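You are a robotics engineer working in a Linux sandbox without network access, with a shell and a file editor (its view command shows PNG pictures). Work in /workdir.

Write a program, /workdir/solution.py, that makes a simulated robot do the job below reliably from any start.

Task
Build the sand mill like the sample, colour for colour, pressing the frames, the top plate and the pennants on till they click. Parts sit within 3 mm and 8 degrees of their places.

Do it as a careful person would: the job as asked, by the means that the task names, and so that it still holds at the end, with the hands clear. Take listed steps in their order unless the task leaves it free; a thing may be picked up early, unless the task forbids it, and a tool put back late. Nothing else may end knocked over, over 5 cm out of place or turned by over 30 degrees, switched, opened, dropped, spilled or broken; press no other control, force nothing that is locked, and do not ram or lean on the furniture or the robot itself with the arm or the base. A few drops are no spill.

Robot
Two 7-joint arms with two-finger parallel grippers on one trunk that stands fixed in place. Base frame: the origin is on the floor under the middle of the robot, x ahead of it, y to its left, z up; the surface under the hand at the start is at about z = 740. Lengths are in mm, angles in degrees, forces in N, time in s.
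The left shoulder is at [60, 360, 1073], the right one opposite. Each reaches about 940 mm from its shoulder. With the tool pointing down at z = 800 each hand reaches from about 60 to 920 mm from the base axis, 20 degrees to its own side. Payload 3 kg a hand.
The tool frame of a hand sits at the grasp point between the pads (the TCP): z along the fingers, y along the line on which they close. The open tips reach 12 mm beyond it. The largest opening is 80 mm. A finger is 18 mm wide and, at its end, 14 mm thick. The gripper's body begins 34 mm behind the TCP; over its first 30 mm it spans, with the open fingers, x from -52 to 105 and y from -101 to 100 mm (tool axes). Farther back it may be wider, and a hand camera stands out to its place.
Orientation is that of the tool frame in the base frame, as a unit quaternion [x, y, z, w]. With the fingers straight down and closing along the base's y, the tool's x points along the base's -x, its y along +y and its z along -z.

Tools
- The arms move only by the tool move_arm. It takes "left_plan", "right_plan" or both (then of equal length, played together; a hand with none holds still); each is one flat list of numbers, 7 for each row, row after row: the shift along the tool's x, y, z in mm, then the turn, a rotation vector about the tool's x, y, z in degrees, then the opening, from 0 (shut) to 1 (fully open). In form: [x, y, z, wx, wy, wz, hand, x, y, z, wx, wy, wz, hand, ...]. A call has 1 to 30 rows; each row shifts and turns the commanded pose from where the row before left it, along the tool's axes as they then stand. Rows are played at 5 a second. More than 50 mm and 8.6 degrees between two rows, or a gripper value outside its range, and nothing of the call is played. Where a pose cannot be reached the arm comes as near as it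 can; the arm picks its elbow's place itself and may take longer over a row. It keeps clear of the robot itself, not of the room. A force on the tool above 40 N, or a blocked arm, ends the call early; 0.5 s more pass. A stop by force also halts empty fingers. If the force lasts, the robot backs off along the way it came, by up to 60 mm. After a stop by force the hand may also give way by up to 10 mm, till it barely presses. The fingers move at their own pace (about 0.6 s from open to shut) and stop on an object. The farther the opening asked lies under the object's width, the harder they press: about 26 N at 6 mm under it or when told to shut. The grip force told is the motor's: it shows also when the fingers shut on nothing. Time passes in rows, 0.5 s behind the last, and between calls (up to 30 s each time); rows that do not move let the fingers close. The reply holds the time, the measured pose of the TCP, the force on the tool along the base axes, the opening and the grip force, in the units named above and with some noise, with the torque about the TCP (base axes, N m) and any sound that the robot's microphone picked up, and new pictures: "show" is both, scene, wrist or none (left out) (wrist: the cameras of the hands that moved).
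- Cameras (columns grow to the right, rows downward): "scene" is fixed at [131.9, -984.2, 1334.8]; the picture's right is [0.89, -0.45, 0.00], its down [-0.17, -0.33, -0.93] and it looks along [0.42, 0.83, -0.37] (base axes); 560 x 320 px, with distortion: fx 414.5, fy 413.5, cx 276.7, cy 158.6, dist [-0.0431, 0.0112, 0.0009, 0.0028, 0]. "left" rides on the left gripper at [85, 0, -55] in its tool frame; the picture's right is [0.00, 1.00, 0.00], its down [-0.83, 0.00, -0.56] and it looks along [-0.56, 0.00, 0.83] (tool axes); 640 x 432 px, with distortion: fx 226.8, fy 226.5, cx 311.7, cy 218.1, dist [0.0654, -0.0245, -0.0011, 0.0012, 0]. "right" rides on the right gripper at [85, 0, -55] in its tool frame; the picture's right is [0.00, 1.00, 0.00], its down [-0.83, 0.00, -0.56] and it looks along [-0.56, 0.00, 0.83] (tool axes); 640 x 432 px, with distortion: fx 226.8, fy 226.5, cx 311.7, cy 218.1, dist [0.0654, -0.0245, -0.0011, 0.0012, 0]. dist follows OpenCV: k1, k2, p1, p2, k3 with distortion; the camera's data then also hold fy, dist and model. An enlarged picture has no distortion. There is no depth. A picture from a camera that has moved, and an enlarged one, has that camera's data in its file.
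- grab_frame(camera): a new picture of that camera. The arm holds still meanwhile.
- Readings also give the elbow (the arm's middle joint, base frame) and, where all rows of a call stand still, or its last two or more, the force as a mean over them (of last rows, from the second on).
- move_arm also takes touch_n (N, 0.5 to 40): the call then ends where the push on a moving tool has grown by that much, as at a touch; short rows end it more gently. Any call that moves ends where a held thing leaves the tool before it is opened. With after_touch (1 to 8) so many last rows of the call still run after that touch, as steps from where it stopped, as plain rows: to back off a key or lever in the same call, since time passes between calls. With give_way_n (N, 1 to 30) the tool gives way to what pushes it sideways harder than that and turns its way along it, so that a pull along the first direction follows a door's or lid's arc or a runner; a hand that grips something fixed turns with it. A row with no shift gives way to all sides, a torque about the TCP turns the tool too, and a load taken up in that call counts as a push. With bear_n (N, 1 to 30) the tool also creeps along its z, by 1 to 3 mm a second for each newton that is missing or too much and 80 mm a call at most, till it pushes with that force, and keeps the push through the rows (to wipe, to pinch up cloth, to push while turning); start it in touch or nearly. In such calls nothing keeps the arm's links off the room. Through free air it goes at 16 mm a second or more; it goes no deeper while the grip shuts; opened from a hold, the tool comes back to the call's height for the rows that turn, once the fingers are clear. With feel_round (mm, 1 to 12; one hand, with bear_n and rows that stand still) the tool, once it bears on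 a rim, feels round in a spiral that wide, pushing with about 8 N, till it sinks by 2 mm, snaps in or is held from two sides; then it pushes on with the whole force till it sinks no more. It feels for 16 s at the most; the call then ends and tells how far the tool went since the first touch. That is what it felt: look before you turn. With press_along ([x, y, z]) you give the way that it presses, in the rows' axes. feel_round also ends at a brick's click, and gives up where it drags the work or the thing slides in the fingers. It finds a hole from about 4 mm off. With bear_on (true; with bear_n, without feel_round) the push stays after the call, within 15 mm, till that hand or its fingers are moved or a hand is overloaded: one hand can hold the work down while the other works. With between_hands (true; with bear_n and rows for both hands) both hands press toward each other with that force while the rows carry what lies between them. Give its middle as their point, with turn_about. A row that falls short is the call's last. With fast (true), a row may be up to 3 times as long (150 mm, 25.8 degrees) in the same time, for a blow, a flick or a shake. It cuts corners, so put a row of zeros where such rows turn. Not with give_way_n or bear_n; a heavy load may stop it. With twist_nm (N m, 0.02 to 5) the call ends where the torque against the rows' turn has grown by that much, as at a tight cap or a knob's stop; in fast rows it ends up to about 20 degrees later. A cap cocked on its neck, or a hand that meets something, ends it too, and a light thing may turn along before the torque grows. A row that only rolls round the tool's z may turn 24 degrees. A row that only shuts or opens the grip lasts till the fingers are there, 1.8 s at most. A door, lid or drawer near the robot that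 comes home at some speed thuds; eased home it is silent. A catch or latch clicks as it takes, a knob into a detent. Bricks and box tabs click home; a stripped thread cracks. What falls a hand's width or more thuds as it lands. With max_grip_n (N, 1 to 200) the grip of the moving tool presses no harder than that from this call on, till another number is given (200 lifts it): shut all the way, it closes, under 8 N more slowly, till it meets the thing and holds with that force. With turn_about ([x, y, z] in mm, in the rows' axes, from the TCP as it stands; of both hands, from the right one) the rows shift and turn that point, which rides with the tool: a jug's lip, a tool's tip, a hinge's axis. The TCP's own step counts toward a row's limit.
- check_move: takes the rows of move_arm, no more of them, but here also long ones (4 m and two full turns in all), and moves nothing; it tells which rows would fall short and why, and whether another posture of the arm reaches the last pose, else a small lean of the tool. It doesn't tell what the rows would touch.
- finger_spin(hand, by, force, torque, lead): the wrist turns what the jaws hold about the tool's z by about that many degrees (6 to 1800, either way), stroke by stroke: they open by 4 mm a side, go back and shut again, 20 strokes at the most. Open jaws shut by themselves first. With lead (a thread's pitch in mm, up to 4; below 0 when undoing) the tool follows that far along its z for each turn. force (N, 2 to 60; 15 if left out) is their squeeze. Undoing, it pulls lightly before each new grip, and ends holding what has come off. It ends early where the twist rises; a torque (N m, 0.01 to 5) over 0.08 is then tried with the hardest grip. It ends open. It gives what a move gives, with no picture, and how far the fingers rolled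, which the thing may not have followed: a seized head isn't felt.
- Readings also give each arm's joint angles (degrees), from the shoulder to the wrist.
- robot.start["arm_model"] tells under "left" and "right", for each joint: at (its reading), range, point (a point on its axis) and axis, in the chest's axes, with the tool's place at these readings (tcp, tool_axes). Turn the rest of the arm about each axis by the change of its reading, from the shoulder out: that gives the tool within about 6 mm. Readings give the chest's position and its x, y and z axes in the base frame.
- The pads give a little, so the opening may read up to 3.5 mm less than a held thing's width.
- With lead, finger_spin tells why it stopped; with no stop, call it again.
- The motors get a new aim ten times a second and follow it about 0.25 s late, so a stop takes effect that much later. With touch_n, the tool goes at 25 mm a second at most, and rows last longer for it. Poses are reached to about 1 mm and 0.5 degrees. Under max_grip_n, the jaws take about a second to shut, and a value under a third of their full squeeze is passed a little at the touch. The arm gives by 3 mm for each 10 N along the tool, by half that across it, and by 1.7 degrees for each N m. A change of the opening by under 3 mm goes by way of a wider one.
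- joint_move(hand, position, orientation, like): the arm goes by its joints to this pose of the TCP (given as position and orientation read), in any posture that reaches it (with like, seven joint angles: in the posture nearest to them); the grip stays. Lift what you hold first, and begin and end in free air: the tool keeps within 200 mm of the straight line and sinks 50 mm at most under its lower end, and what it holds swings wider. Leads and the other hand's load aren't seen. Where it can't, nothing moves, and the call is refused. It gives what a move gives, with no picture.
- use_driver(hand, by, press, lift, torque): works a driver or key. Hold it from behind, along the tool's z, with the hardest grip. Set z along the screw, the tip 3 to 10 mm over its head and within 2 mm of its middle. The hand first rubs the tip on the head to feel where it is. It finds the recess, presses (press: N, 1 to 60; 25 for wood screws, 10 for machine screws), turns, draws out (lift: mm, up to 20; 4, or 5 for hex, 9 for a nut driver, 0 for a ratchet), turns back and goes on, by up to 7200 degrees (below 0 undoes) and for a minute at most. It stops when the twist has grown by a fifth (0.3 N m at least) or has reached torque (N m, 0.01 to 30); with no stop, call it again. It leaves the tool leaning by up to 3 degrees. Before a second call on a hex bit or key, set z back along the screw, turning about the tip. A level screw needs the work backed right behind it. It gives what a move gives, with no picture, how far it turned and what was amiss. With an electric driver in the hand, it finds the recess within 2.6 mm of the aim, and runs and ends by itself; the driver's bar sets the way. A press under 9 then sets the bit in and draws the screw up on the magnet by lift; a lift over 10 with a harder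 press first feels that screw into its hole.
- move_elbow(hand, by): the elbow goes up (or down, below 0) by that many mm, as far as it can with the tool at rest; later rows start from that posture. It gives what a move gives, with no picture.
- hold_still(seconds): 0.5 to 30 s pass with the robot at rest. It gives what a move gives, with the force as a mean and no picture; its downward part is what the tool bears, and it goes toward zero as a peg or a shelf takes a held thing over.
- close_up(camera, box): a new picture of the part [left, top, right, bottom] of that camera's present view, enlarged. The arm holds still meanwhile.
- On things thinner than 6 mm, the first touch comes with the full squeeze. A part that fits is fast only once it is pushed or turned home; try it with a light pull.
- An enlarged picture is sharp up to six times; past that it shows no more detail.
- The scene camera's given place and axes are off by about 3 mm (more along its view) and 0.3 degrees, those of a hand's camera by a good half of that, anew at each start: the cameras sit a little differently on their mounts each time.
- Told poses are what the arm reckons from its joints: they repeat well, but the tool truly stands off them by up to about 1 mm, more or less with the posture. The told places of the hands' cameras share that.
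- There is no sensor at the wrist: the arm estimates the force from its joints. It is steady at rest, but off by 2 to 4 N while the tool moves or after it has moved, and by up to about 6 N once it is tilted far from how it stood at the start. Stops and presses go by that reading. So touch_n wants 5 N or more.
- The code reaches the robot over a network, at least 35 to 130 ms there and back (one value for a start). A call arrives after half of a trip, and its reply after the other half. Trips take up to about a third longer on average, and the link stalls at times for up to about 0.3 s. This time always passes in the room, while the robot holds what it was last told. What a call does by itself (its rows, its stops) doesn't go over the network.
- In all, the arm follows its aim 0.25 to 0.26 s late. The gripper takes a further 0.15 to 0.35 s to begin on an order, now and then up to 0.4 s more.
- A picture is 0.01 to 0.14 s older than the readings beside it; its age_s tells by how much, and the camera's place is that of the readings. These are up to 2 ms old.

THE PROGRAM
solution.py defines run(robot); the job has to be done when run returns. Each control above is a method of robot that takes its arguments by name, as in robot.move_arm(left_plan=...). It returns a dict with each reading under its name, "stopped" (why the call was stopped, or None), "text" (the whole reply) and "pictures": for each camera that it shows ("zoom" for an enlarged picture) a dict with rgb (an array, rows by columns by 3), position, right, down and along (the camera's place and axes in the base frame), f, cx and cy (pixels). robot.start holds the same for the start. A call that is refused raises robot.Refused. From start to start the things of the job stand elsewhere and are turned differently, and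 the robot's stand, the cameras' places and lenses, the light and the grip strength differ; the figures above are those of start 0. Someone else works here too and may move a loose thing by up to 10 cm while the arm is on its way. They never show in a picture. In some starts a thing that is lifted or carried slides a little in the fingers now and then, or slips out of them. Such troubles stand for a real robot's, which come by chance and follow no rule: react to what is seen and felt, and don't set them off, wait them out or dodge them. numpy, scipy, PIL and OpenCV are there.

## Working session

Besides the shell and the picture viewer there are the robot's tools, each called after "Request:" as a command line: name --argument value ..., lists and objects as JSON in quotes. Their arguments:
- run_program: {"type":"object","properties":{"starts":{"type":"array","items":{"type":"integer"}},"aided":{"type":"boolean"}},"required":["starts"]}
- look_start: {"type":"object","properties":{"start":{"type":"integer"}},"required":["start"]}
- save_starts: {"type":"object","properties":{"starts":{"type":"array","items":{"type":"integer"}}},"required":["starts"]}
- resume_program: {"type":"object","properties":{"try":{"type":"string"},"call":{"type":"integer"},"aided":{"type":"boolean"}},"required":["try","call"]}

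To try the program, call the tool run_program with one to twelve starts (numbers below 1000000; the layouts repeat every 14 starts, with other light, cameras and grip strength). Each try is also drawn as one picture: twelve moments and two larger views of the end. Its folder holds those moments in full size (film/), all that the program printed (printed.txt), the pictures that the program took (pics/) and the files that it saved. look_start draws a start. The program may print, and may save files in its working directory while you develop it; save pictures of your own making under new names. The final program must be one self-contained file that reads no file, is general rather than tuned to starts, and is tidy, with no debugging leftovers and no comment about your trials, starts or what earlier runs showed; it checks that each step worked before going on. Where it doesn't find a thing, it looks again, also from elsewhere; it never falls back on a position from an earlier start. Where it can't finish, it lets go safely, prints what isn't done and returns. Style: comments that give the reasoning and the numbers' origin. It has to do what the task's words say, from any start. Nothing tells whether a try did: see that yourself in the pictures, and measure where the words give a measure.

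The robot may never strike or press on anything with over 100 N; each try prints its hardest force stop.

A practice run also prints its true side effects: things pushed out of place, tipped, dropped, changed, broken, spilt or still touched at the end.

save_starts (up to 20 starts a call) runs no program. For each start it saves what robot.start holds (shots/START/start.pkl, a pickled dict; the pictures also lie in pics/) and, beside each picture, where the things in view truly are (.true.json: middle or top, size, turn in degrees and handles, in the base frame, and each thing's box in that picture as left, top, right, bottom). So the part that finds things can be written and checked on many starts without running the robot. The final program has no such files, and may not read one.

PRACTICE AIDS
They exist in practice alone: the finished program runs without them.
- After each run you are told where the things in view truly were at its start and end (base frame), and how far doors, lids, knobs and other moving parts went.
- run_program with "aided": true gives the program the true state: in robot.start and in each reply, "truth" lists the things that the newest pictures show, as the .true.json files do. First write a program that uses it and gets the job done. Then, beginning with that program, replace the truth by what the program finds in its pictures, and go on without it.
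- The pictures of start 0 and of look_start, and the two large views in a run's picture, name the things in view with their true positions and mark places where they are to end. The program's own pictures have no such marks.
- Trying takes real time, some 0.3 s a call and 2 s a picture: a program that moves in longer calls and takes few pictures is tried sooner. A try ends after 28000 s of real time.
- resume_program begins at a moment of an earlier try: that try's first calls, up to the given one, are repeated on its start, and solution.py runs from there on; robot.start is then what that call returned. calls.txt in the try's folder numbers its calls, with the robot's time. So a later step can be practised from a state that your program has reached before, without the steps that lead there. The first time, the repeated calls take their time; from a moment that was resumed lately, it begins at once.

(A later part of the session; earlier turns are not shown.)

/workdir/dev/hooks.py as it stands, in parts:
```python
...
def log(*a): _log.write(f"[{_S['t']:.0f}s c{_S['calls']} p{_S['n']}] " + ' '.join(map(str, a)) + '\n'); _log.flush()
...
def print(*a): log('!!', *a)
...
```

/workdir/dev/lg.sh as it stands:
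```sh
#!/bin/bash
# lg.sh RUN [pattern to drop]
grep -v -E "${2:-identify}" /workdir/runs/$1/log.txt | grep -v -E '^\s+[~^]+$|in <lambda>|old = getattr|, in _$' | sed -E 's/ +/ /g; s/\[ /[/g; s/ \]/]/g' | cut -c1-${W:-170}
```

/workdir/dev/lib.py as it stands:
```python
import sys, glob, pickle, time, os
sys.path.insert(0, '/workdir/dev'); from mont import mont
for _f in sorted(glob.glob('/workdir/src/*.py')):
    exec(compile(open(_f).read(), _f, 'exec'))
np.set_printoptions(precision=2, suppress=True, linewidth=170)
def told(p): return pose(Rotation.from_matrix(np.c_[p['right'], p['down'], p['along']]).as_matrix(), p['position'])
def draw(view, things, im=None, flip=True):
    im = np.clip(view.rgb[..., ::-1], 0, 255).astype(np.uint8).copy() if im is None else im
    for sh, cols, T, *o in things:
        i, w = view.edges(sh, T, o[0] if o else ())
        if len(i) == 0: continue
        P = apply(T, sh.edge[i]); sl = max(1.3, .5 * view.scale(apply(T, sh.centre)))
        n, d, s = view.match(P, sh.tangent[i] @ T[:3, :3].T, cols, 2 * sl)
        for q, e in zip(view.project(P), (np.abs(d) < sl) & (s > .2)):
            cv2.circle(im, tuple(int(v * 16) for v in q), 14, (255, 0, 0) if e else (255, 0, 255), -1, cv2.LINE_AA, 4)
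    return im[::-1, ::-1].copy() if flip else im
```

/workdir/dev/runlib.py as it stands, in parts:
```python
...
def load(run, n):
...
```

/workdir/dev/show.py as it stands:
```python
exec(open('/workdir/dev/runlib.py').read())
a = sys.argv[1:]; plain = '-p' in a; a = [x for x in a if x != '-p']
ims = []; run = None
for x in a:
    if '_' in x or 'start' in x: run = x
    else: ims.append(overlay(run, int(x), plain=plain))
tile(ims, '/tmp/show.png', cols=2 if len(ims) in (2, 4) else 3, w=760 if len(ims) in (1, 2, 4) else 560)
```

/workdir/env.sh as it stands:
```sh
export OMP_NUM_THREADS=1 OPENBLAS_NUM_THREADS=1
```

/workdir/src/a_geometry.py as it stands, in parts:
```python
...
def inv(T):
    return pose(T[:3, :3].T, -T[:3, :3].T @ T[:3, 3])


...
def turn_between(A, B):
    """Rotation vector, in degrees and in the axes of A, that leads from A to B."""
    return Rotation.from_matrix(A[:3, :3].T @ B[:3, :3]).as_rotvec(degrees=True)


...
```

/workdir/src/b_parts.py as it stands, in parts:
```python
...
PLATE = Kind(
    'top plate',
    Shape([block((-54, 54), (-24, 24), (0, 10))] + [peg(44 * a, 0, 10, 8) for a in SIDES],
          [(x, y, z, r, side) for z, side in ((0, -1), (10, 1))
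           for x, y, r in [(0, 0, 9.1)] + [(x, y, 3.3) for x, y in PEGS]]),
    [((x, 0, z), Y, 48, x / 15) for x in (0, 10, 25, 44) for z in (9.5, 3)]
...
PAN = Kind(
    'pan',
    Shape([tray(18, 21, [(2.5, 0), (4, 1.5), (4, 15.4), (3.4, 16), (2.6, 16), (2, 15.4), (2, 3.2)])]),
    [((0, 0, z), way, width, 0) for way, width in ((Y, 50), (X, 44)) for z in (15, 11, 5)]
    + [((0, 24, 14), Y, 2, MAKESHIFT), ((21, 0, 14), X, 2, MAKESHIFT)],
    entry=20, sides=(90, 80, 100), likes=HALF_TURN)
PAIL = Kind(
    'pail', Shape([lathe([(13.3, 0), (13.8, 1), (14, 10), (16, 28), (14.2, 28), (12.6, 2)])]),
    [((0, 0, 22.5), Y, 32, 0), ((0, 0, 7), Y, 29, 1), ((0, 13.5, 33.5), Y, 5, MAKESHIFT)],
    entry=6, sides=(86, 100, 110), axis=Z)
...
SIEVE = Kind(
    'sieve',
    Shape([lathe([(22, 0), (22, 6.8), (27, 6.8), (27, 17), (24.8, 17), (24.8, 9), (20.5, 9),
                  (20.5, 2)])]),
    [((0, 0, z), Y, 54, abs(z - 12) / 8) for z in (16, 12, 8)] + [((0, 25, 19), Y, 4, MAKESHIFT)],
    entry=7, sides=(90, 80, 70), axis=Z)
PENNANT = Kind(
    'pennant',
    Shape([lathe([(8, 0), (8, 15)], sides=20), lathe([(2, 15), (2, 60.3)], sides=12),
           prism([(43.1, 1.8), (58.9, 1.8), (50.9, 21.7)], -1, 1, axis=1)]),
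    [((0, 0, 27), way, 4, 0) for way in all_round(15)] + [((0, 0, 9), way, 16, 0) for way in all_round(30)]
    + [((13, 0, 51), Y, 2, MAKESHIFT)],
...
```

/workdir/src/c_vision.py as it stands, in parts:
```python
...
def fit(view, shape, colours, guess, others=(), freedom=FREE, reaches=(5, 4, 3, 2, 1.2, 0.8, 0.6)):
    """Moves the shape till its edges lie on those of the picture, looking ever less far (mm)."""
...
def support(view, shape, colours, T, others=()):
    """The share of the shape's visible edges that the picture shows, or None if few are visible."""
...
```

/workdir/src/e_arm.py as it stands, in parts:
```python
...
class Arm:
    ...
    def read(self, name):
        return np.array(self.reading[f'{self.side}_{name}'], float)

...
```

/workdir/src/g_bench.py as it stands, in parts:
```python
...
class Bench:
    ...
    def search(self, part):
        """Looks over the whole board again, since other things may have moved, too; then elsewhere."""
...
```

```bash
cd /workdir && for r in 8 10 11; do echo == $r; grep -E "heard|press|!!|END|STOP" runs/021_start$r/log.txt | sed -E 's/ +/ /g; s/\[ /[/g; s/ \]/]/g' | cut -c1-200; done;  W=170 dev/lg.sh 021_start11 'identify|short at' | tail -22
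```

```text
== 8
[233s c155 p51] heard snap
[234s c156 p51] press blue frame left [-19. 2. 122.] yaw62 pitch-0 roll-0 calls 12 z95.2/lag0.4/F[0 -2 2] z95.1/lag0.9/F[0 -2 3] z94.2/lag0.6/F[0 -1 4]
[331s c235 p64] heard snap
[333s c236 p64] press red frame left [-20. 0. 174.] yaw62 pitch-0 roll-0 calls 10 z148.0/lag-0.5/F[-1 0 0] z147.5/lag-0.4/F[-1 0 2] z146.4/lag-0.9/F[-1 1 4]
[400s c298 p73] heard snap
[401s c299 p73] press green frame left [-20. 2. 227.] yaw62 pitch-0 roll0 calls 10 z199.4/lag0.2/F[1 -1 2] z199.3/lag0.7/F[1 -1 3] z198.4/lag0.4/F[0 -1 4]
[499s c377 p86] heard snap
[500s c378 p86] press white top plate left [-20. 1. 230.] yaw-1 pitch0 roll-0 calls 11 z203.7/lag0.8/F[0 -1 3] z203.7/lag1.4/F[0 -1 3] z202.6/lag0.9/F[0 -1 3]
[608s c461 p100] heard snap
[609s c462 p100] press red pennant left [-59. 6. 292.] yaw135 pitch-0 roll-0 calls 10 z264.6/lag0.5/F[1 -1 3] z264.4/lag0.9/F[1 -2 4] z263.6/lag0.7/F[1 -1 3]
[654s c495 p104] heard snap
[655s c496 p104] press red pennant left [24. -6. 291.] yaw-0 pitch-0 roll0 calls 9 z264.5/lag0.4/F[0 0 2] z264.3/lag0.8/F[0 -1 3] z263.4/lag0.5/F[0 -1 2]
[659s c497 p104] !! Not done: [] 0
[659s c497 p104] END cpu 131
== 10
[164s c133 p47] heard snap
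[165s c134 p47] press blue frame left [-21. -1. 123.] yaw63 pitch-0 roll0 calls 11 z95.5/lag0.6/F[2 -2 3] z95.3/lag1.0/F[2 -2 4] z94.4/lag0.7/F[1 -2 4]
[244s c197 p56] heard snap
[245s c198 p56] press red frame left [-21. -2. 175.] yaw63 pitch-0 roll0 calls 12 z147.8/lag1.4/F[1 0 3] z147.7/lag1.9/F[1 0 4] z146.4/lag1.2/F[1 1 4]
[318s c261 p65] heard snap
[320s c262 p65] press green frame left [-21. -1. 226.] yaw64 pitch-0 roll-0 calls 11 z199.7/lag0.3/F[2 -1 2] z199.6/lag0.8/F[2 -1 4] z198.6/lag0.4/F[1 -1 5]
[388s c323 p74] heard snap
[389s c324 p74] press white top plate left [-21. -1. 230.] yaw0 pitch0 roll-0 calls 11 z203.6/lag0.4/F[0 -1 4] z203.6/lag1.0/F[0 -1 4] z202.6/lag0.6/F[0 -1 5]
[478s c399 p89] heard pop
[483s c402 p89] !! green sieve: it would not go into its seat
[509s c416 p92] !! green sieve: it has moved
[599s c486 p106] heard snap
[605s c493 p106] press red pennant left [-60. 3. 292.] yaw136 pitch-0 roll-0 calls 18 z263.5/lag3.0/F[-1 1 10] z263.5/lag3.6/F[-1 1 10] z263.4/lag4.1/F[-1 1 11]
[605s c493 p106] !! red pennant: it did not click
[622s c512 p106] press red pennant left [-60. 3. 292.] yaw136 pitch-0 roll-0 calls 17 z263.6/lag3.0/F[0 0 8] z263.5/lag3.5/F[0 0 9] z263.5/lag4.1/F[0 0 9]
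[622s c512 p106] !! red pennant: it did not click
[665s c548 p110] heard snap
[666s c549 p110] press red pennant left [23. -7. 291.] yaw1 pitch-0 roll-0 calls 10 z264.8/lag0.3/F[1 1 3] z264.6/lag0.7/F[1 1 4] z263.9/lag0.6/F[1 1 4]
[671s c550 p110] !! Not done: ['red pennant'] 0
[671s c550 p110] END cpu 99
== 11
[160s c118 p44] heard snap
[161s c119 p44] press blue frame left [-22. 0. 123.] yaw63 pitch0 roll0 calls 12 z95.3/lag0.5/F[0 -2 0] z95.2/lag1.0/F[0 -2 1] z94.1/lag0.5/F[0 0 2]
[229s c182 p53] heard snap
[230s c183 p53] press red frame left [-21. 0. 174.] yaw63 pitch-0 roll-0 calls 11 z147.4/lag0.3/F[0 -1 1] z147.4/lag0.9/F[0 0 2] z146.4/lag0.5/F[-1 0 1]
[298s c246 p62] heard snap
[299s c247 p62] press green frame left [-20. 1. 226.] yaw63 pitch-0 roll-0 calls 13 z199.3/lag0.3/F[-1 0 1] z199.3/lag0.9/F[0 0 2] z198.6/lag0.8/F[1 -1 2]
[367s c308 p71] heard snap
[368s c309 p71] press white top plate left [-21. 1. 231.] yaw1 pitch0 roll-0 calls 10 z203.6/lag0.9/F[0 0 1] z203.6/lag1.5/F[0 -1 1] z202.5/lag1.0/F[0 -2 1]
[465s c391 p85] heard snap
[467s c392 p85] press red pennant right [-63. -6. 292.] yaw-179 pitch-0 roll-0 calls 10 z264.6/lag0.4/F[0 -1 1] z264.4/lag0.8/F[0 -1 1] z263.5/lag0.5/F[0 -1 1]
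[510s c419 p89] heard snap
[518s c427 p89] press red pennant right [24. -6. 291.] yaw-179 pitch0 roll1 calls 5
[522s c428 p89] !! Not done: [] 0
[522s c428 p89] END cpu 91
[412s c344 p78] held d [-0.2 -0.5 -1.1] [1.9 -0.3 0.] gap 53.0 s0.74 err[0.8 -0.2 -0.8]
[416s c346 p79] held d [-0. -0. 0.] [0. 0. 0.] gap 53.0 s0.73 err[1. 0.4 -0.8]
[416s c347 p80] base yellow hopper [-18.2 1.1 180.] y135.3 t0.0 d [0.3 -0.1 -0.8] s0.91 err[1.6 -0. -0.]
[424s c354 p80] lower True off [-0.1 0.7 3.6] F [-1.3 -0.8 5.6] calls 7
[428s c359 p81] MOVE red pennant seat right cost 0.5 w4 s0 [246. -119. 31.] yaw131 pitch0 roll0 -> [-62. 1. 220.] yaw166 pitch-0 roll-0
[433s c361 p82] measure red pennant [248.3 -119.6 -0.] y146.4 t0.0 moved[1.8 -0.2 -0.1] s0.73 err[1.9 -0.8 0.1]
[440s c367 p83] held d [0.4 0. 0.3] [0.1 3.5 10.8] gap 3.2 s0.00 err[0.9 1.9 -1.9]
[445s c369 p84] held d [0.4 -0. -0.5] [0.1 0. -0.] gap 3.2 s0.00 err[1.5 2.3 -1.4]
[445s c370 p85] base white top plate [-19.3 1.1 179.] y-179.3 t0.0 d [-0.9 -0.1 -0.7] s0.91 err[1.5 0.9 -1.]
[454s c379 p85] lower True off [1.2 0.3 2.9] F [-0.3 -1.6 1.1] calls 9
[465s c391 p85] heard snap
[467s c392 p85] press red pennant right [-63. -6. 292.] yaw-179 pitch-0 roll-0 calls 10 z264.6/lag0.4/F[0 -1 1] z264.4/lag0.8/F[0 -1 1] z263.5/lag0.5/F[0 -1 1]
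[467s c393 p85] MOVE red pennant seat right cost 2.8 w4 s0 [164. -96. 31.] yaw0 pitch-0 roll-0 -> [25. 2. 220.] yaw-179 pitch-0 roll-0
[476s c396 p86] measure red pennant [163.4 -95.1 0.1] y0.1 t0.0 moved[-0.5 1.3 0.] s0.50 err[-0.5 0.6 0.2]
[486s c402 p87] held d [-1.2 -0.1 1.4] [0. 2.1 5.3] gap 3.0 s0.00 err[2.1 -0.2 -2.1]
[496s c405 p88] held d [1.9 0.2 -2.3] [-0.2 -1.7 0.6] gap 3.0 s0.00 err[3.4 1.1 0.9]
[496s c406 p89] base white top plate [-19.7 0.8 179.2] y-179.5 t0.0 d [-0.4 -0.3 0.1] s0.95 err[1.1 0.6 -0.8]
[510s c419 p89] heard snap
[510s c419 p89] lower True off [0.8 0.2 2.2] F [0.1 -2.4 0.8] calls 13
[518s c427 p89] press red pennant right [24. -6. 291.] yaw-179 pitch0 roll1 calls 5
[522s c428 p89] !! Not done: [] 0
[522s c428 p89] END cpu 91
```

View /workdir/runs/021_start11/film.png

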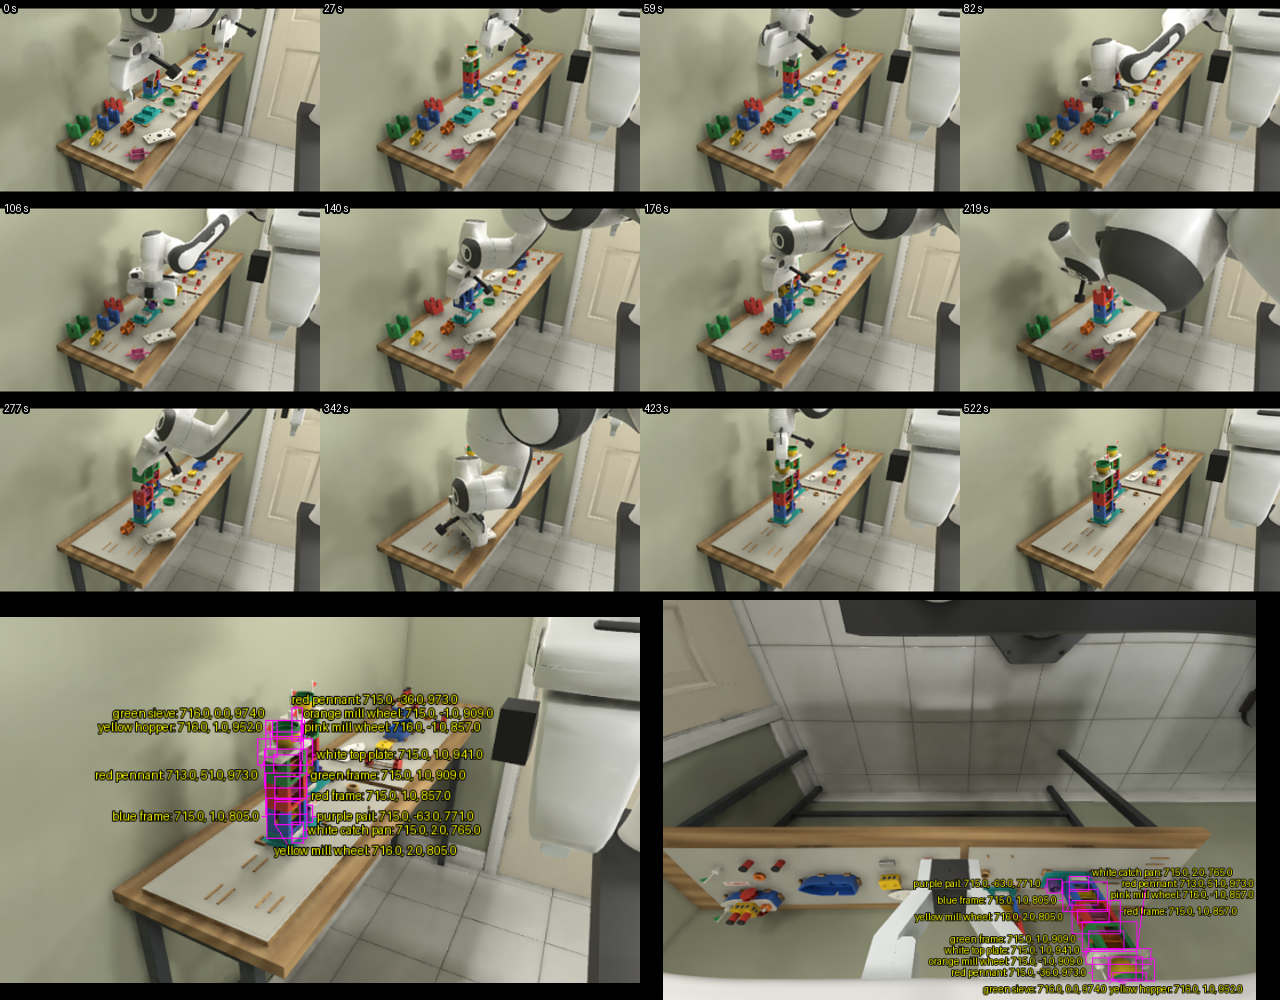

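```bash
cd /workdir && . ./env.sh; W=150 dev/lg.sh 021_start10 'identify|short at|press' | sed -n '/MOVE yellow hopper/,$p' | head -60;  W=150 dev/lg.sh 021_start8 'identify|short at|press' | tail -17; python3 dev/show.py 021_start11 83 84 88 021_start8 99 103 021_start10 105
```

```text
[395s c326 p74] MOVE yellow hopper seat right cost 1.1 w54 s0 [233. -22. 38.] yaw150 pitch10 roll-0 -> [-20. -2. 217.] yaw150 pitch10 roll0
[401s c328 p75] measure yellow hopper [232.2 -20.8 0.3] y1.2 t0.0 moved[-0.1 0.6 0.] s0.81 err[0.3 -0.1 -0.7]
[408s c334 p76] held d [0.1 -0. 0.1] [0.1 -0.1 -0.] gap 53.3 s0.68 err[1. -0.5 -0.7]
[412s c336 p77] held d [-0.3 0. 0.2] [-0.1 -0. 0.] gap 53.3 s0.78 err[-0.1 0.4 -0.6]
[412s c337 p78] base white top plate [-20.2 -1.4 179.6] y-178.8 t0.0 d [0.1 0.1 1.] s0.89 err[0.4 0. -0.4]
[420s c345 p78] lower True off [0.3 0.2 -0.9] F [0.7 0.6 2.8] calls 8
[423s c350 p79] MOVE green sieve seat right cost 2.7 w54 s0 [144. -25. 16.] yaw105 pitch10 roll-0 -> [-20. -2. 229.] yaw120 pitch10 roll-0
[428s c352 p80] measure green sieve [143. -24. -0.6] y8.4 t0.0 moved[-0.5 0.6 -0.7] s0.75 err[0.1 -0.3 -0.1]
[434s c358 p81] held d [1.2 0. 0.2] [-0.1 0.1 0.] gap 51.6 s0.79 err[0.1 -0.6 -0.4]
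[439s c360 p82] held d [-0. -0. 0.] [0. 0. -0.] gap 51.6 s0.78 err[-0.2 -0.6 -0.1]
[439s c361 p83] base yellow hopper [-20.3 -1.8 179.8] y147.7 t0.0 d [-0.1 -0.4 -0.8] s0.92 err[0.3 -0.4 -0.2]
[448s c368 p83] lower False off [0.2 -0.3 4.7] F [-0.5 1.3 4.3] calls 7
[450s c371 p84] held d [0. 0. -0.] [-0. 0. 0.] gap 51.6 s0.79 err[-0.3 -0.2 -0.9]
[450s c372 p85] base yellow hopper [-20.5 -1.6 179.9] y148.1 t0.0 d [-0.3 0.2 0.1] s0.92 err[0. -0.2 -0.1]
[459s c379 p85] lower False off [0.3 0.5 4.4] F [-1.4 0. 5.2] calls 7
[461s c382 p86] held d [-0. -0. 0.] [0. -0. -0.] gap 51.6 s0.77 err[-0.3 -0.6 -0.2]
[461s c383 p87] base yellow hopper [-20.6 -1.9 180.] y148.0 t0.0 d [-0. -0.3 0.1] s0.93 err[0. -0.5 0.]
[470s c390 p87] lower False off [0.5 0.4 4.1] F [0.6 0.9 5.8] calls 7
[473s c393 p88] held d [0. -0. -0.] [-0. 0. 0.] gap 51.6 s0.77 err[0.7 0.2 -0.3]
[473s c394 p89] base yellow hopper [-19.8 -2.1 179.8] y147.8 t0.0 d [0.7 -0.3 -0.2] s0.92 err[-0.3 0.3 -0.2]
[478s c399 p89] heard pop
[482s c401 p89] lower False off [0.5 -0. 4.4] F [-0.7 0.2 5.] calls 7
[483s c402 p89] !! green sieve: it would not go into its seat
[490s c406 p90] held d [-0. 0. 0.] [0. -0. -0.] gap 51.6 s0.81 err[0.4 -0.2 -0.6]
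[496s c412 p91] measure green sieve [-114.3 -92. -0.6] y119.8 t0.0 moved[-0. 0.1 -0.7] s0.79 err[0.2 -0.4 -0.1]
[503s c414 p91] MOVE green sieve seat left cost 2.7 w54 s0 [-114. -92. 15.] yaw15 pitch-0 roll-0 -> [-20. -2. 228.] yaw15 pitch0 roll0
[509s c416 p92] measure green sieve None 
[509s c416 p92] !! green sieve: it has moved
[523s c426 p97] measure red pennant [101.3 -85.2 0.1] y-89.9 t0.0 moved[0.4 1.1 0.] s0.87 err[-0.2 -0.4 0.2]
[523s c427 p97] MOVE green sieve seat left cost 2.4 w54 s0 [-59. -87. 16.] yaw45 pitch10 roll-0 -> [-20. -3. 228.] yaw45 pitch10 roll0
[528s c429 p98] measure green sieve [-58.3 -85.6 -0.3] y8.9 t0.0 moved[0.3 0.8 -0.4] s0.78 err[-0.6 -0.3 0.2]
[535s c435 p99] held d [-0.2 0.1 0.5] [0.5 0.1 -0.1] gap 53.3 s0.85 err[-0.9 -0.1 -0.9]
[539s c437 p100] held d [-0. -0. 0.] [0. 0. -0.] gap 53.3 s0.63 err[-0.5 0. -0.3]
[539s c438 p101] base yellow hopper [-20.1 -0.9 179.9] y148.2 t0.0 d [-0.3 1.2 0.1] s0.94 err[-0.6 0.5 -0.1]
[547s c445 p101] lower True off [0.2 0.1 -0.2] F [1.7 0.7 3.6] calls 7
[551s c450 p102] MOVE red pennant seat left cost 2.0 w4 s0 [56. -155. 19.] yaw0 pitch0 roll-0 -> [-64. -2. 220.] yaw166 pitch-0 roll-0
[556s c452 p103] measure red pennant [54.6 -154.5 -12.] y15.3 t0.0 moved[-1.7 0.8 -0.1] s0.49 err[-1.6 -0.1 0.2]
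[566s c458 p104] held d [-2. -0.2 3.2] [1.1 7.1 11.] gap 3.1 s0.00 err[3.8 -1.4 -4.2]
[574s c461 p105] held d [2.2 0.2 -2.9] [-0.2 -3. -0.6] gap 3.4 s0.00 err[0.3 1.9 -0.4]
[574s c462 p106] base white top plate [-20.2 -1. 179.7] y-179.0 t0.0 d [-0. 0.4 0.1] s0.90 err[0.4 0.4 -0.3]
[584s c472 p106] lower True off [0.9 0.1 2.3] F [1.2 0.2 3.7] calls 10
[599s c486 p106] heard snap
[605s c493 p106] !! red pennant: it did not click
[622s c512 p106] !! red pennant: it did not click
[625s c515 p106] MOVE red pennant seat left cost 0.6 w4 s0 [101. -85. 31.] yaw90 pitch-0 roll-0 -> [24. -0. 220.] yaw1 pitch0 roll0
[630s c517 p107] measure red pennant [101. -86.3 0.] y-89.7 t0.0 moved[-0.4 -1.1 -0.] s0.92 err[-0.5 -1.5 0.2]
[638s c523 p108] held d [0.1 0. -0.5] [0.1 -0.5 -0.8] gap 3.1 s0.87 err[-0.6 -1.4 0.1]
[643s c525 p109] held d [-0.9 -0.1 1.1] [0.1 0.7 -0.1] gap 3.1 s0.75 err[-0.4 0.2 -1.1]
[643s c526 p110] base white top plate [-20.8 -0.9 179.3] y-179.3 t0.0 d [-0.6 0.1 -0.4] s0.84 err[-0.2 0.5 -0.7]
[653s c536 p110] lower True off [0.2 0.5 2.1] F [0.3 1.8 1.2] calls 10
[665s c548 p110] heard snap
[671s c550 p110] !! Not done: ['red pennant'] 0
[671s c550 p110] END cpu 99
[554s c420 p95] lower True off [-0.3 -0.1 3.5] F [0.4 -1.6 4.3] calls 5
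[562s c426 p96] MOVE red pennant seat left cost 2.2 w4 s0 [-69. -154. 19.] yaw48 pitch-0 roll-0 -> [-63. 2. 220.] yaw164 pitch0 roll0
[567s c428 p97] measure red pennant [-70.2 -154.3 -11.9] y62.5 t0.0 moved[-1.5 0.1 0.] s0.44 err[-1.4 -0.9 0.3]
[576s c434 p98] held d [-1.8 -0.2 2.3] [0.5 0.9 10.8] gap 3.4 s0.00 err[0.3 -0.3 -2.9]
[582s c436 p99] held d [3. 0.4 -2.7] [-0.5 4.2 -0.2] gap 3.6 s0.00 err[-0.3 0.8 -0.5]
[582s c437 p100] base white top plate [-18.9 1.2 179.6] y179.5 t0.0 d [-0.2 -0.5 0.5] s0.84 err[0.2 -0.3 -0.4]
[596s c449 p100] lower True off [-0.4 0.3 2.5] F [-1. -2.8 2.6] calls 12
[608s c461 p100] heard snap
[609s c463 p100] MOVE red pennant seat left cost 0.9 w4 s0 [218. -134. 19.] yaw-126 pitch0 roll-0 -> [25. 1. 220.] yaw-1 pitch0 roll0
[621s c466 p101] measure red pennant [219.5 -131.7 -12.] y53.3 t0.0 moved[1.6 2.8 -0.1] s0.80 err[0.2 1.3 0.2]
[628s c472 p102] held d [-0.9 -0.1 2.3] [0.1 3.5 -0.4] gap 3.4 s0.87 err[-2. -1.2 -2.2]
[634s c474 p103] held d [-0.3 0.1 0.1] [-0.1 -1.5 -0.] gap 3.4 s0.64 err[0.9 0.3 -1.9]
[634s c475 p104] base white top plate [-20.3 1.6 178.7] y179.7 t0.0 d [-1.3 0.4 -0.9] s0.86 err[-0.2 -0.9 -1.3]
[643s c484 p104] lower True off [0.2 0.3 2.8] F [-0.1 -0.6 1.7] calls 9
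[654s c495 p104] heard snap
[659s c497 p104] !! Not done: [] 0
[659s c497 p104] END cpu 131
```

View /tmp/show.png

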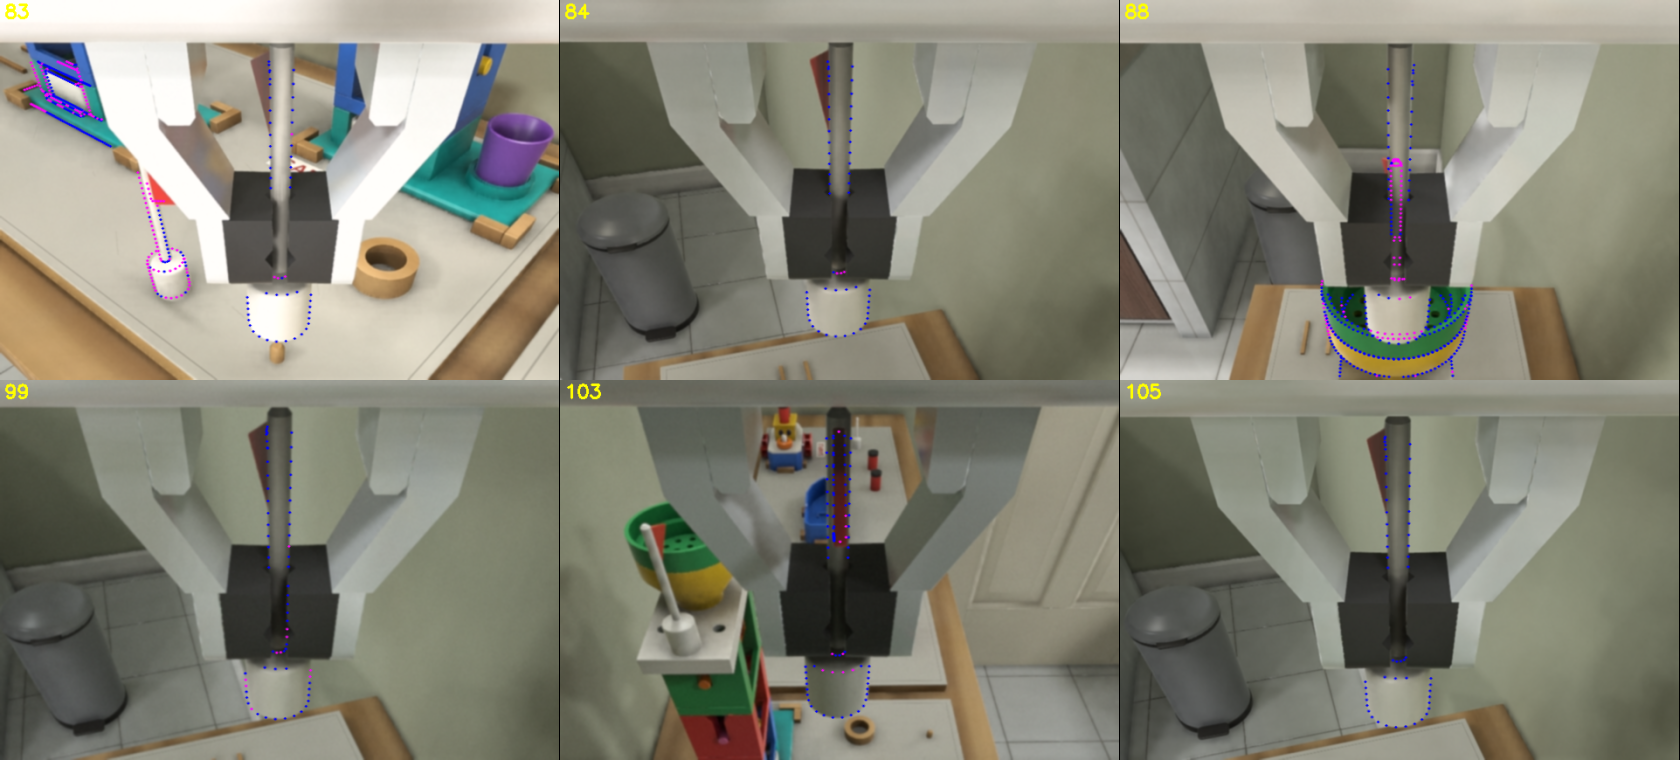

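```bash
cd /workdir && . ./env.sh && cat > /tmp/t.py <<'E'
exec(open('/workdir/dev/runlib.py').read())
np.set_printoptions(precision=1, suppress=True)
import re
for run in sys.argv[1:]:
    H = None
    for line in open(f'runs/{run}/log.txt'):
        if 'MOVE' in line: H = None
        if ' held d' not in line: continue
        n = int(re.search(r'p(\d+)\]', line)[1])
        v, d = load(run, n); p = d['loadpart']; tool = d['tool']; sh = p.kind.shape
        if H is None: H = d['held']
        out = []
        for fr in ((0.2, 0.5, 0.2, 0.3, 0.3, 1), (5,)*6):
            T = fit(v, sh, p.colours, tool @ H, (), (0.25, 0.25, 0.25, 0.3, 0.3, 0.5) if fr[0] < 1 else fr); h = inv(tool) @ T
            out.append(f"{(h - H)[:3, 3]} {H[:3, :3] @ turn_between(H, h)} sup {support(v, sh, p.colours, T) or 0:.2f}")
        if p.kind in (PENNANT, PAN, PAIL, PLATE, SIEVE): print(run[4:], n, p.kind.name, ' | '.join(out))
E
python3 /tmp/t.py 021_start8 021_start10 021_start11 | sed -E 's/ +/ /g; s/\[ /[/g; s/ \]/]/g' | grep -v "start10 8[4-9]"
```

```text
start8 33 pan [-0.5 0.1 -0.7] [0.1 0.1 -0.3] sup 0.84 | [-0.3 0.2 -0.8] [-0.3 1.1 -0.6] sup 0.84
start8 34 pan [-0.5 0. -0.5] [0.1 0.1 -0.1] sup 0.85 | [-0.5 0. -0.4] [0.1 1.2 -0.2] sup 0.88
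start8 37 pan [0.4 0.1 0.5] [-0.1 0.3 -0.2] sup 0.88 | [1. 0.2 0.3] [-0.6 0.9 -0.2] sup 0.90
start8 38 pan [0.3 0.2 0.5] [-0.1 0.1 -0.1] sup 0.79 | [1.1 0.3 0.3] [-0.6 0.8 -0.4] sup 0.86
start8 42 pail [-0.3 -0.1 -0.4] [0.1 0.1 0.1] sup 0.55 | [0.5 -0.4 -1.3] [0.7 -0.1 1.5] sup 0.61
start8 43 pail [-0.3 -0.1 -0.3] [0. 0.1 0.] sup 0.60 | [1.1 -0.3 -1.6] [0.9 1.1 -0.1] sup 0.78
start8 58 sieve [-0.3 0.1 0.3] [0. 0.3 0.1] sup 0.82 | [-0.5 0. 0.4] [0. 0.3 1.3] sup 0.83
start8 59 sieve [-0.4 0. 0.3] [0.1 0.3 0.1] sup 0.89 | [-0.7 0. 0.5] [0. 0.2 1.2] sup 0.90
start8 84 top plate [-0.1 -0.1 0.7] [0.1 0.2 0.1] sup 0.89 | [-0.4 -0.1 0.9] [0.2 0.1 0.1] sup 0.90
start8 85 top plate [-0.1 -0.1 0.7] [0.1 0.1 0.] sup 0.91 | [-0.4 -0.1 0.9] [0.3 0.1 0.1] sup 0.92
start8 93 sieve [-0.4 0.1 0.] [-0.6 -0.2 0.2] sup 0.89 | [-0.8 0.2 0.3] [-0.5 -0.4 1.7] sup 0.91
start8 94 sieve [-0.4 0.1 0.] [-0.6 -0.2 0.2] sup 0.90 | [-0.8 0.2 0.3] [-0.5 -0.4 1.8] sup 0.92
start8 98 pennant [0. 0. 0.] [0.2 0. 0.] sup 0.79 | [-0.7 -0.1 0.8] [0.3 -0.6 0.7] sup 0.88
start8 99 pennant [0. 0.1 0.] [0. 0. 0.2] sup 0.80 | [-0.8 0.1 1.] [0. 0. 1.2] sup 0.88
start8 102 pennant [0. 0. 0.] [-0. 0. -0.1] sup 0.83 | [-0.9 -0.1 2.3] [0.1 3.5 -0.4] sup 0.94
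start8 103 pennant [0. -0. 0.] [0.1 0. -0.1] sup 0.85 | [-0.2 -0. 1.] [0.1 0.2 -0.5] sup 0.92
start10 31 pan [-0.2 0.1 0.1] [0.1 -0. -0.1] sup 0.92 | [-0.3 0.1 0.1] [0.2 -0.1 -0.1] sup 0.93
start10 32 pan [-0.2 0.1 0.] [0.1 0. -0.] sup 0.93 | [-0.3 0.1 0.1] [0.3 -0. -0.1] sup 0.93
start10 36 pail [0.3 0.1 0.7] [0. -0.2 0.] sup 0.76 | [-0. 0.1 1.1] [0.1 -0.2 0.2] sup 0.76
start10 37 pail [0.3 0.1 0.6] [0. -0.3 0.] sup 0.74 | [-0. 0.2 1.] [-0. -0.2 1.] sup 0.77
start10 41 pennant [0.4 -0. 0.2] [0. 0.2 -0.] sup 0.88 | [0.7 -0.2 0.1] [0.8 -0.3 0.3] sup 0.88
start10 42 pennant [0.4 0. 0.3] [0. 0.2 -0.] sup 0.83 | [0.4 -0. 0.4] [-0.1 -1.1 -1.1] sup 0.81
start10 72 top plate [-0. 0. 1.] [-0. 0.3 0.1] sup 0.93 | [-0.3 -0. 1.2] [-0.1 0.2 0.1] sup 0.94
start10 73 top plate [0. 0. 1.] [-0.1 0.3 0.1] sup 0.93 | [-0.2 0. 1.2] [-0.1 0.2 0.1] sup 0.94
start10 81 sieve [0.6 0. 0.6] [-0.1 -0. -0.] sup 0.91 | [1.2 0. 0.2] [-0.8 0.1 -3.6] sup 0.88
start10 82 sieve [0.6 0. 0.6] [-0.1 -0. 0.] sup 0.89 | [1.2 0. 0.2] [-0.7 0.2 -3.5] sup 0.88
start10 90 sieve [0.6 0. 0.6] [-0.1 0. -0.] sup 0.92 | [1.2 0. 0.2] [-0.8 0.2 -3.6] sup 0.91
start10 99 sieve [0. 0.1 0.4] [0.4 0.1 0.] sup 0.91 | [-0.2 0.1 0.5] [0.8 0.1 1.7] sup 0.93
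start10 100 sieve [0. 0.1 0.4] [0.4 0.1 0.] sup 0.93 | [-0.2 0.1 0.5] [0.8 0.1 1.8] sup 0.94
start10 104 pennant [-0. 0.1 0.] [0.1 -0. 0.] sup 0.79 | [-2.7 0.1 3.] [-0.1 1.3 0.6] sup 0.72
start10 105 pennant [0. 0.1 -0.] [0.1 0. 0.2] sup 0.87 | [-0.7 0.1 0.9] [0.1 0. 1.1] sup 0.92
start10 108 pennant [-0.1 0.1 -0.1] [0. -0.1 -0.3] sup 0.89 | [0.1 0. -0.5] [0.1 -0.5 -0.8] sup 0.94
start10 109 pennant [-0.1 0. -0.1] [0. -0.1 -0.2] sup 0.90 | [-0.9 -0. 0.7] [0.2 0.3 -0.9] sup 0.95
start11 32 pan [-0.1 0. 0.1] [-0.1 0.2 0.1] sup 0.88 | [-1.2 0.5 0.8] [-0.7 -0. 0.] sup 0.91
start11 33 pan [-0.1 -0. 0.] [-0.1 0. 0.4] sup 0.93 | [-0.2 -0. 0.1] [-0.4 0. 0.4] sup 0.92
start11 37 pail [0.4 0. 0.6] [-0.1 -0.2 0.] sup 0.68 | [0.8 0.1 0.4] [-0.3 0. 1.2] sup 0.65
start11 38 pail [0.5 0. 0.6] [-0.1 -0.1 -0.] sup 0.76 | [0.9 0.1 0.4] [-0.3 0.1 -0.8] sup 0.77
start11 69 top plate [-0.3 0.2 0.1] [0.1 -0.1 -0.3] sup 0.94 | [-0.7 0.2 0.3] [0.2 -0.3 -0.3] sup 0.94
start11 70 top plate [-0.2 0.2 0.1] [0. -0.1 -0.3] sup 0.95 | [-0.5 0.2 0.2] [0.3 -0.2 -0.3] sup 0.93
start11 78 sieve [-0.4 -0.2 -0.7] [0.4 -0.2 -0.] sup 0.73 | [-0.2 -0.5 -1.1] [1.9 -0.2 -3.5] sup 0.92
start11 79 sieve [-0.4 -0.2 -0.6] [0.4 -0.2 -0.] sup 0.68 | [-0.2 -0.5 -1.1] [1.9 -0.2 -3.4] sup 0.91
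start11 83 pennant [0.1 0. 0.1] [-0.2 0.1 0.1] sup 0.89 | [-0.1 0.1 0.4] [-0.3 -1. 1.1] sup 0.88
start11 84 pennant [0.2 0. 0.1] [-0.1 0.1 0.1] sup 0.89 | [0.3 0. -0.1] [-0.1 -1. 1.2] sup 0.93
start11 87 pennant [-0.1 -0.1 -0.] [0. -0. -0.] sup 0.92 | [-0.9 -0.1 0.9] [-0. 1. 0.1] sup 0.90
start11 88 pennant [0. -0. -0.] [-0. 0. -0.] sup 0.88 | [1. 0. -1.1] [-0.3 0.8 0.1] sup 0.90
```

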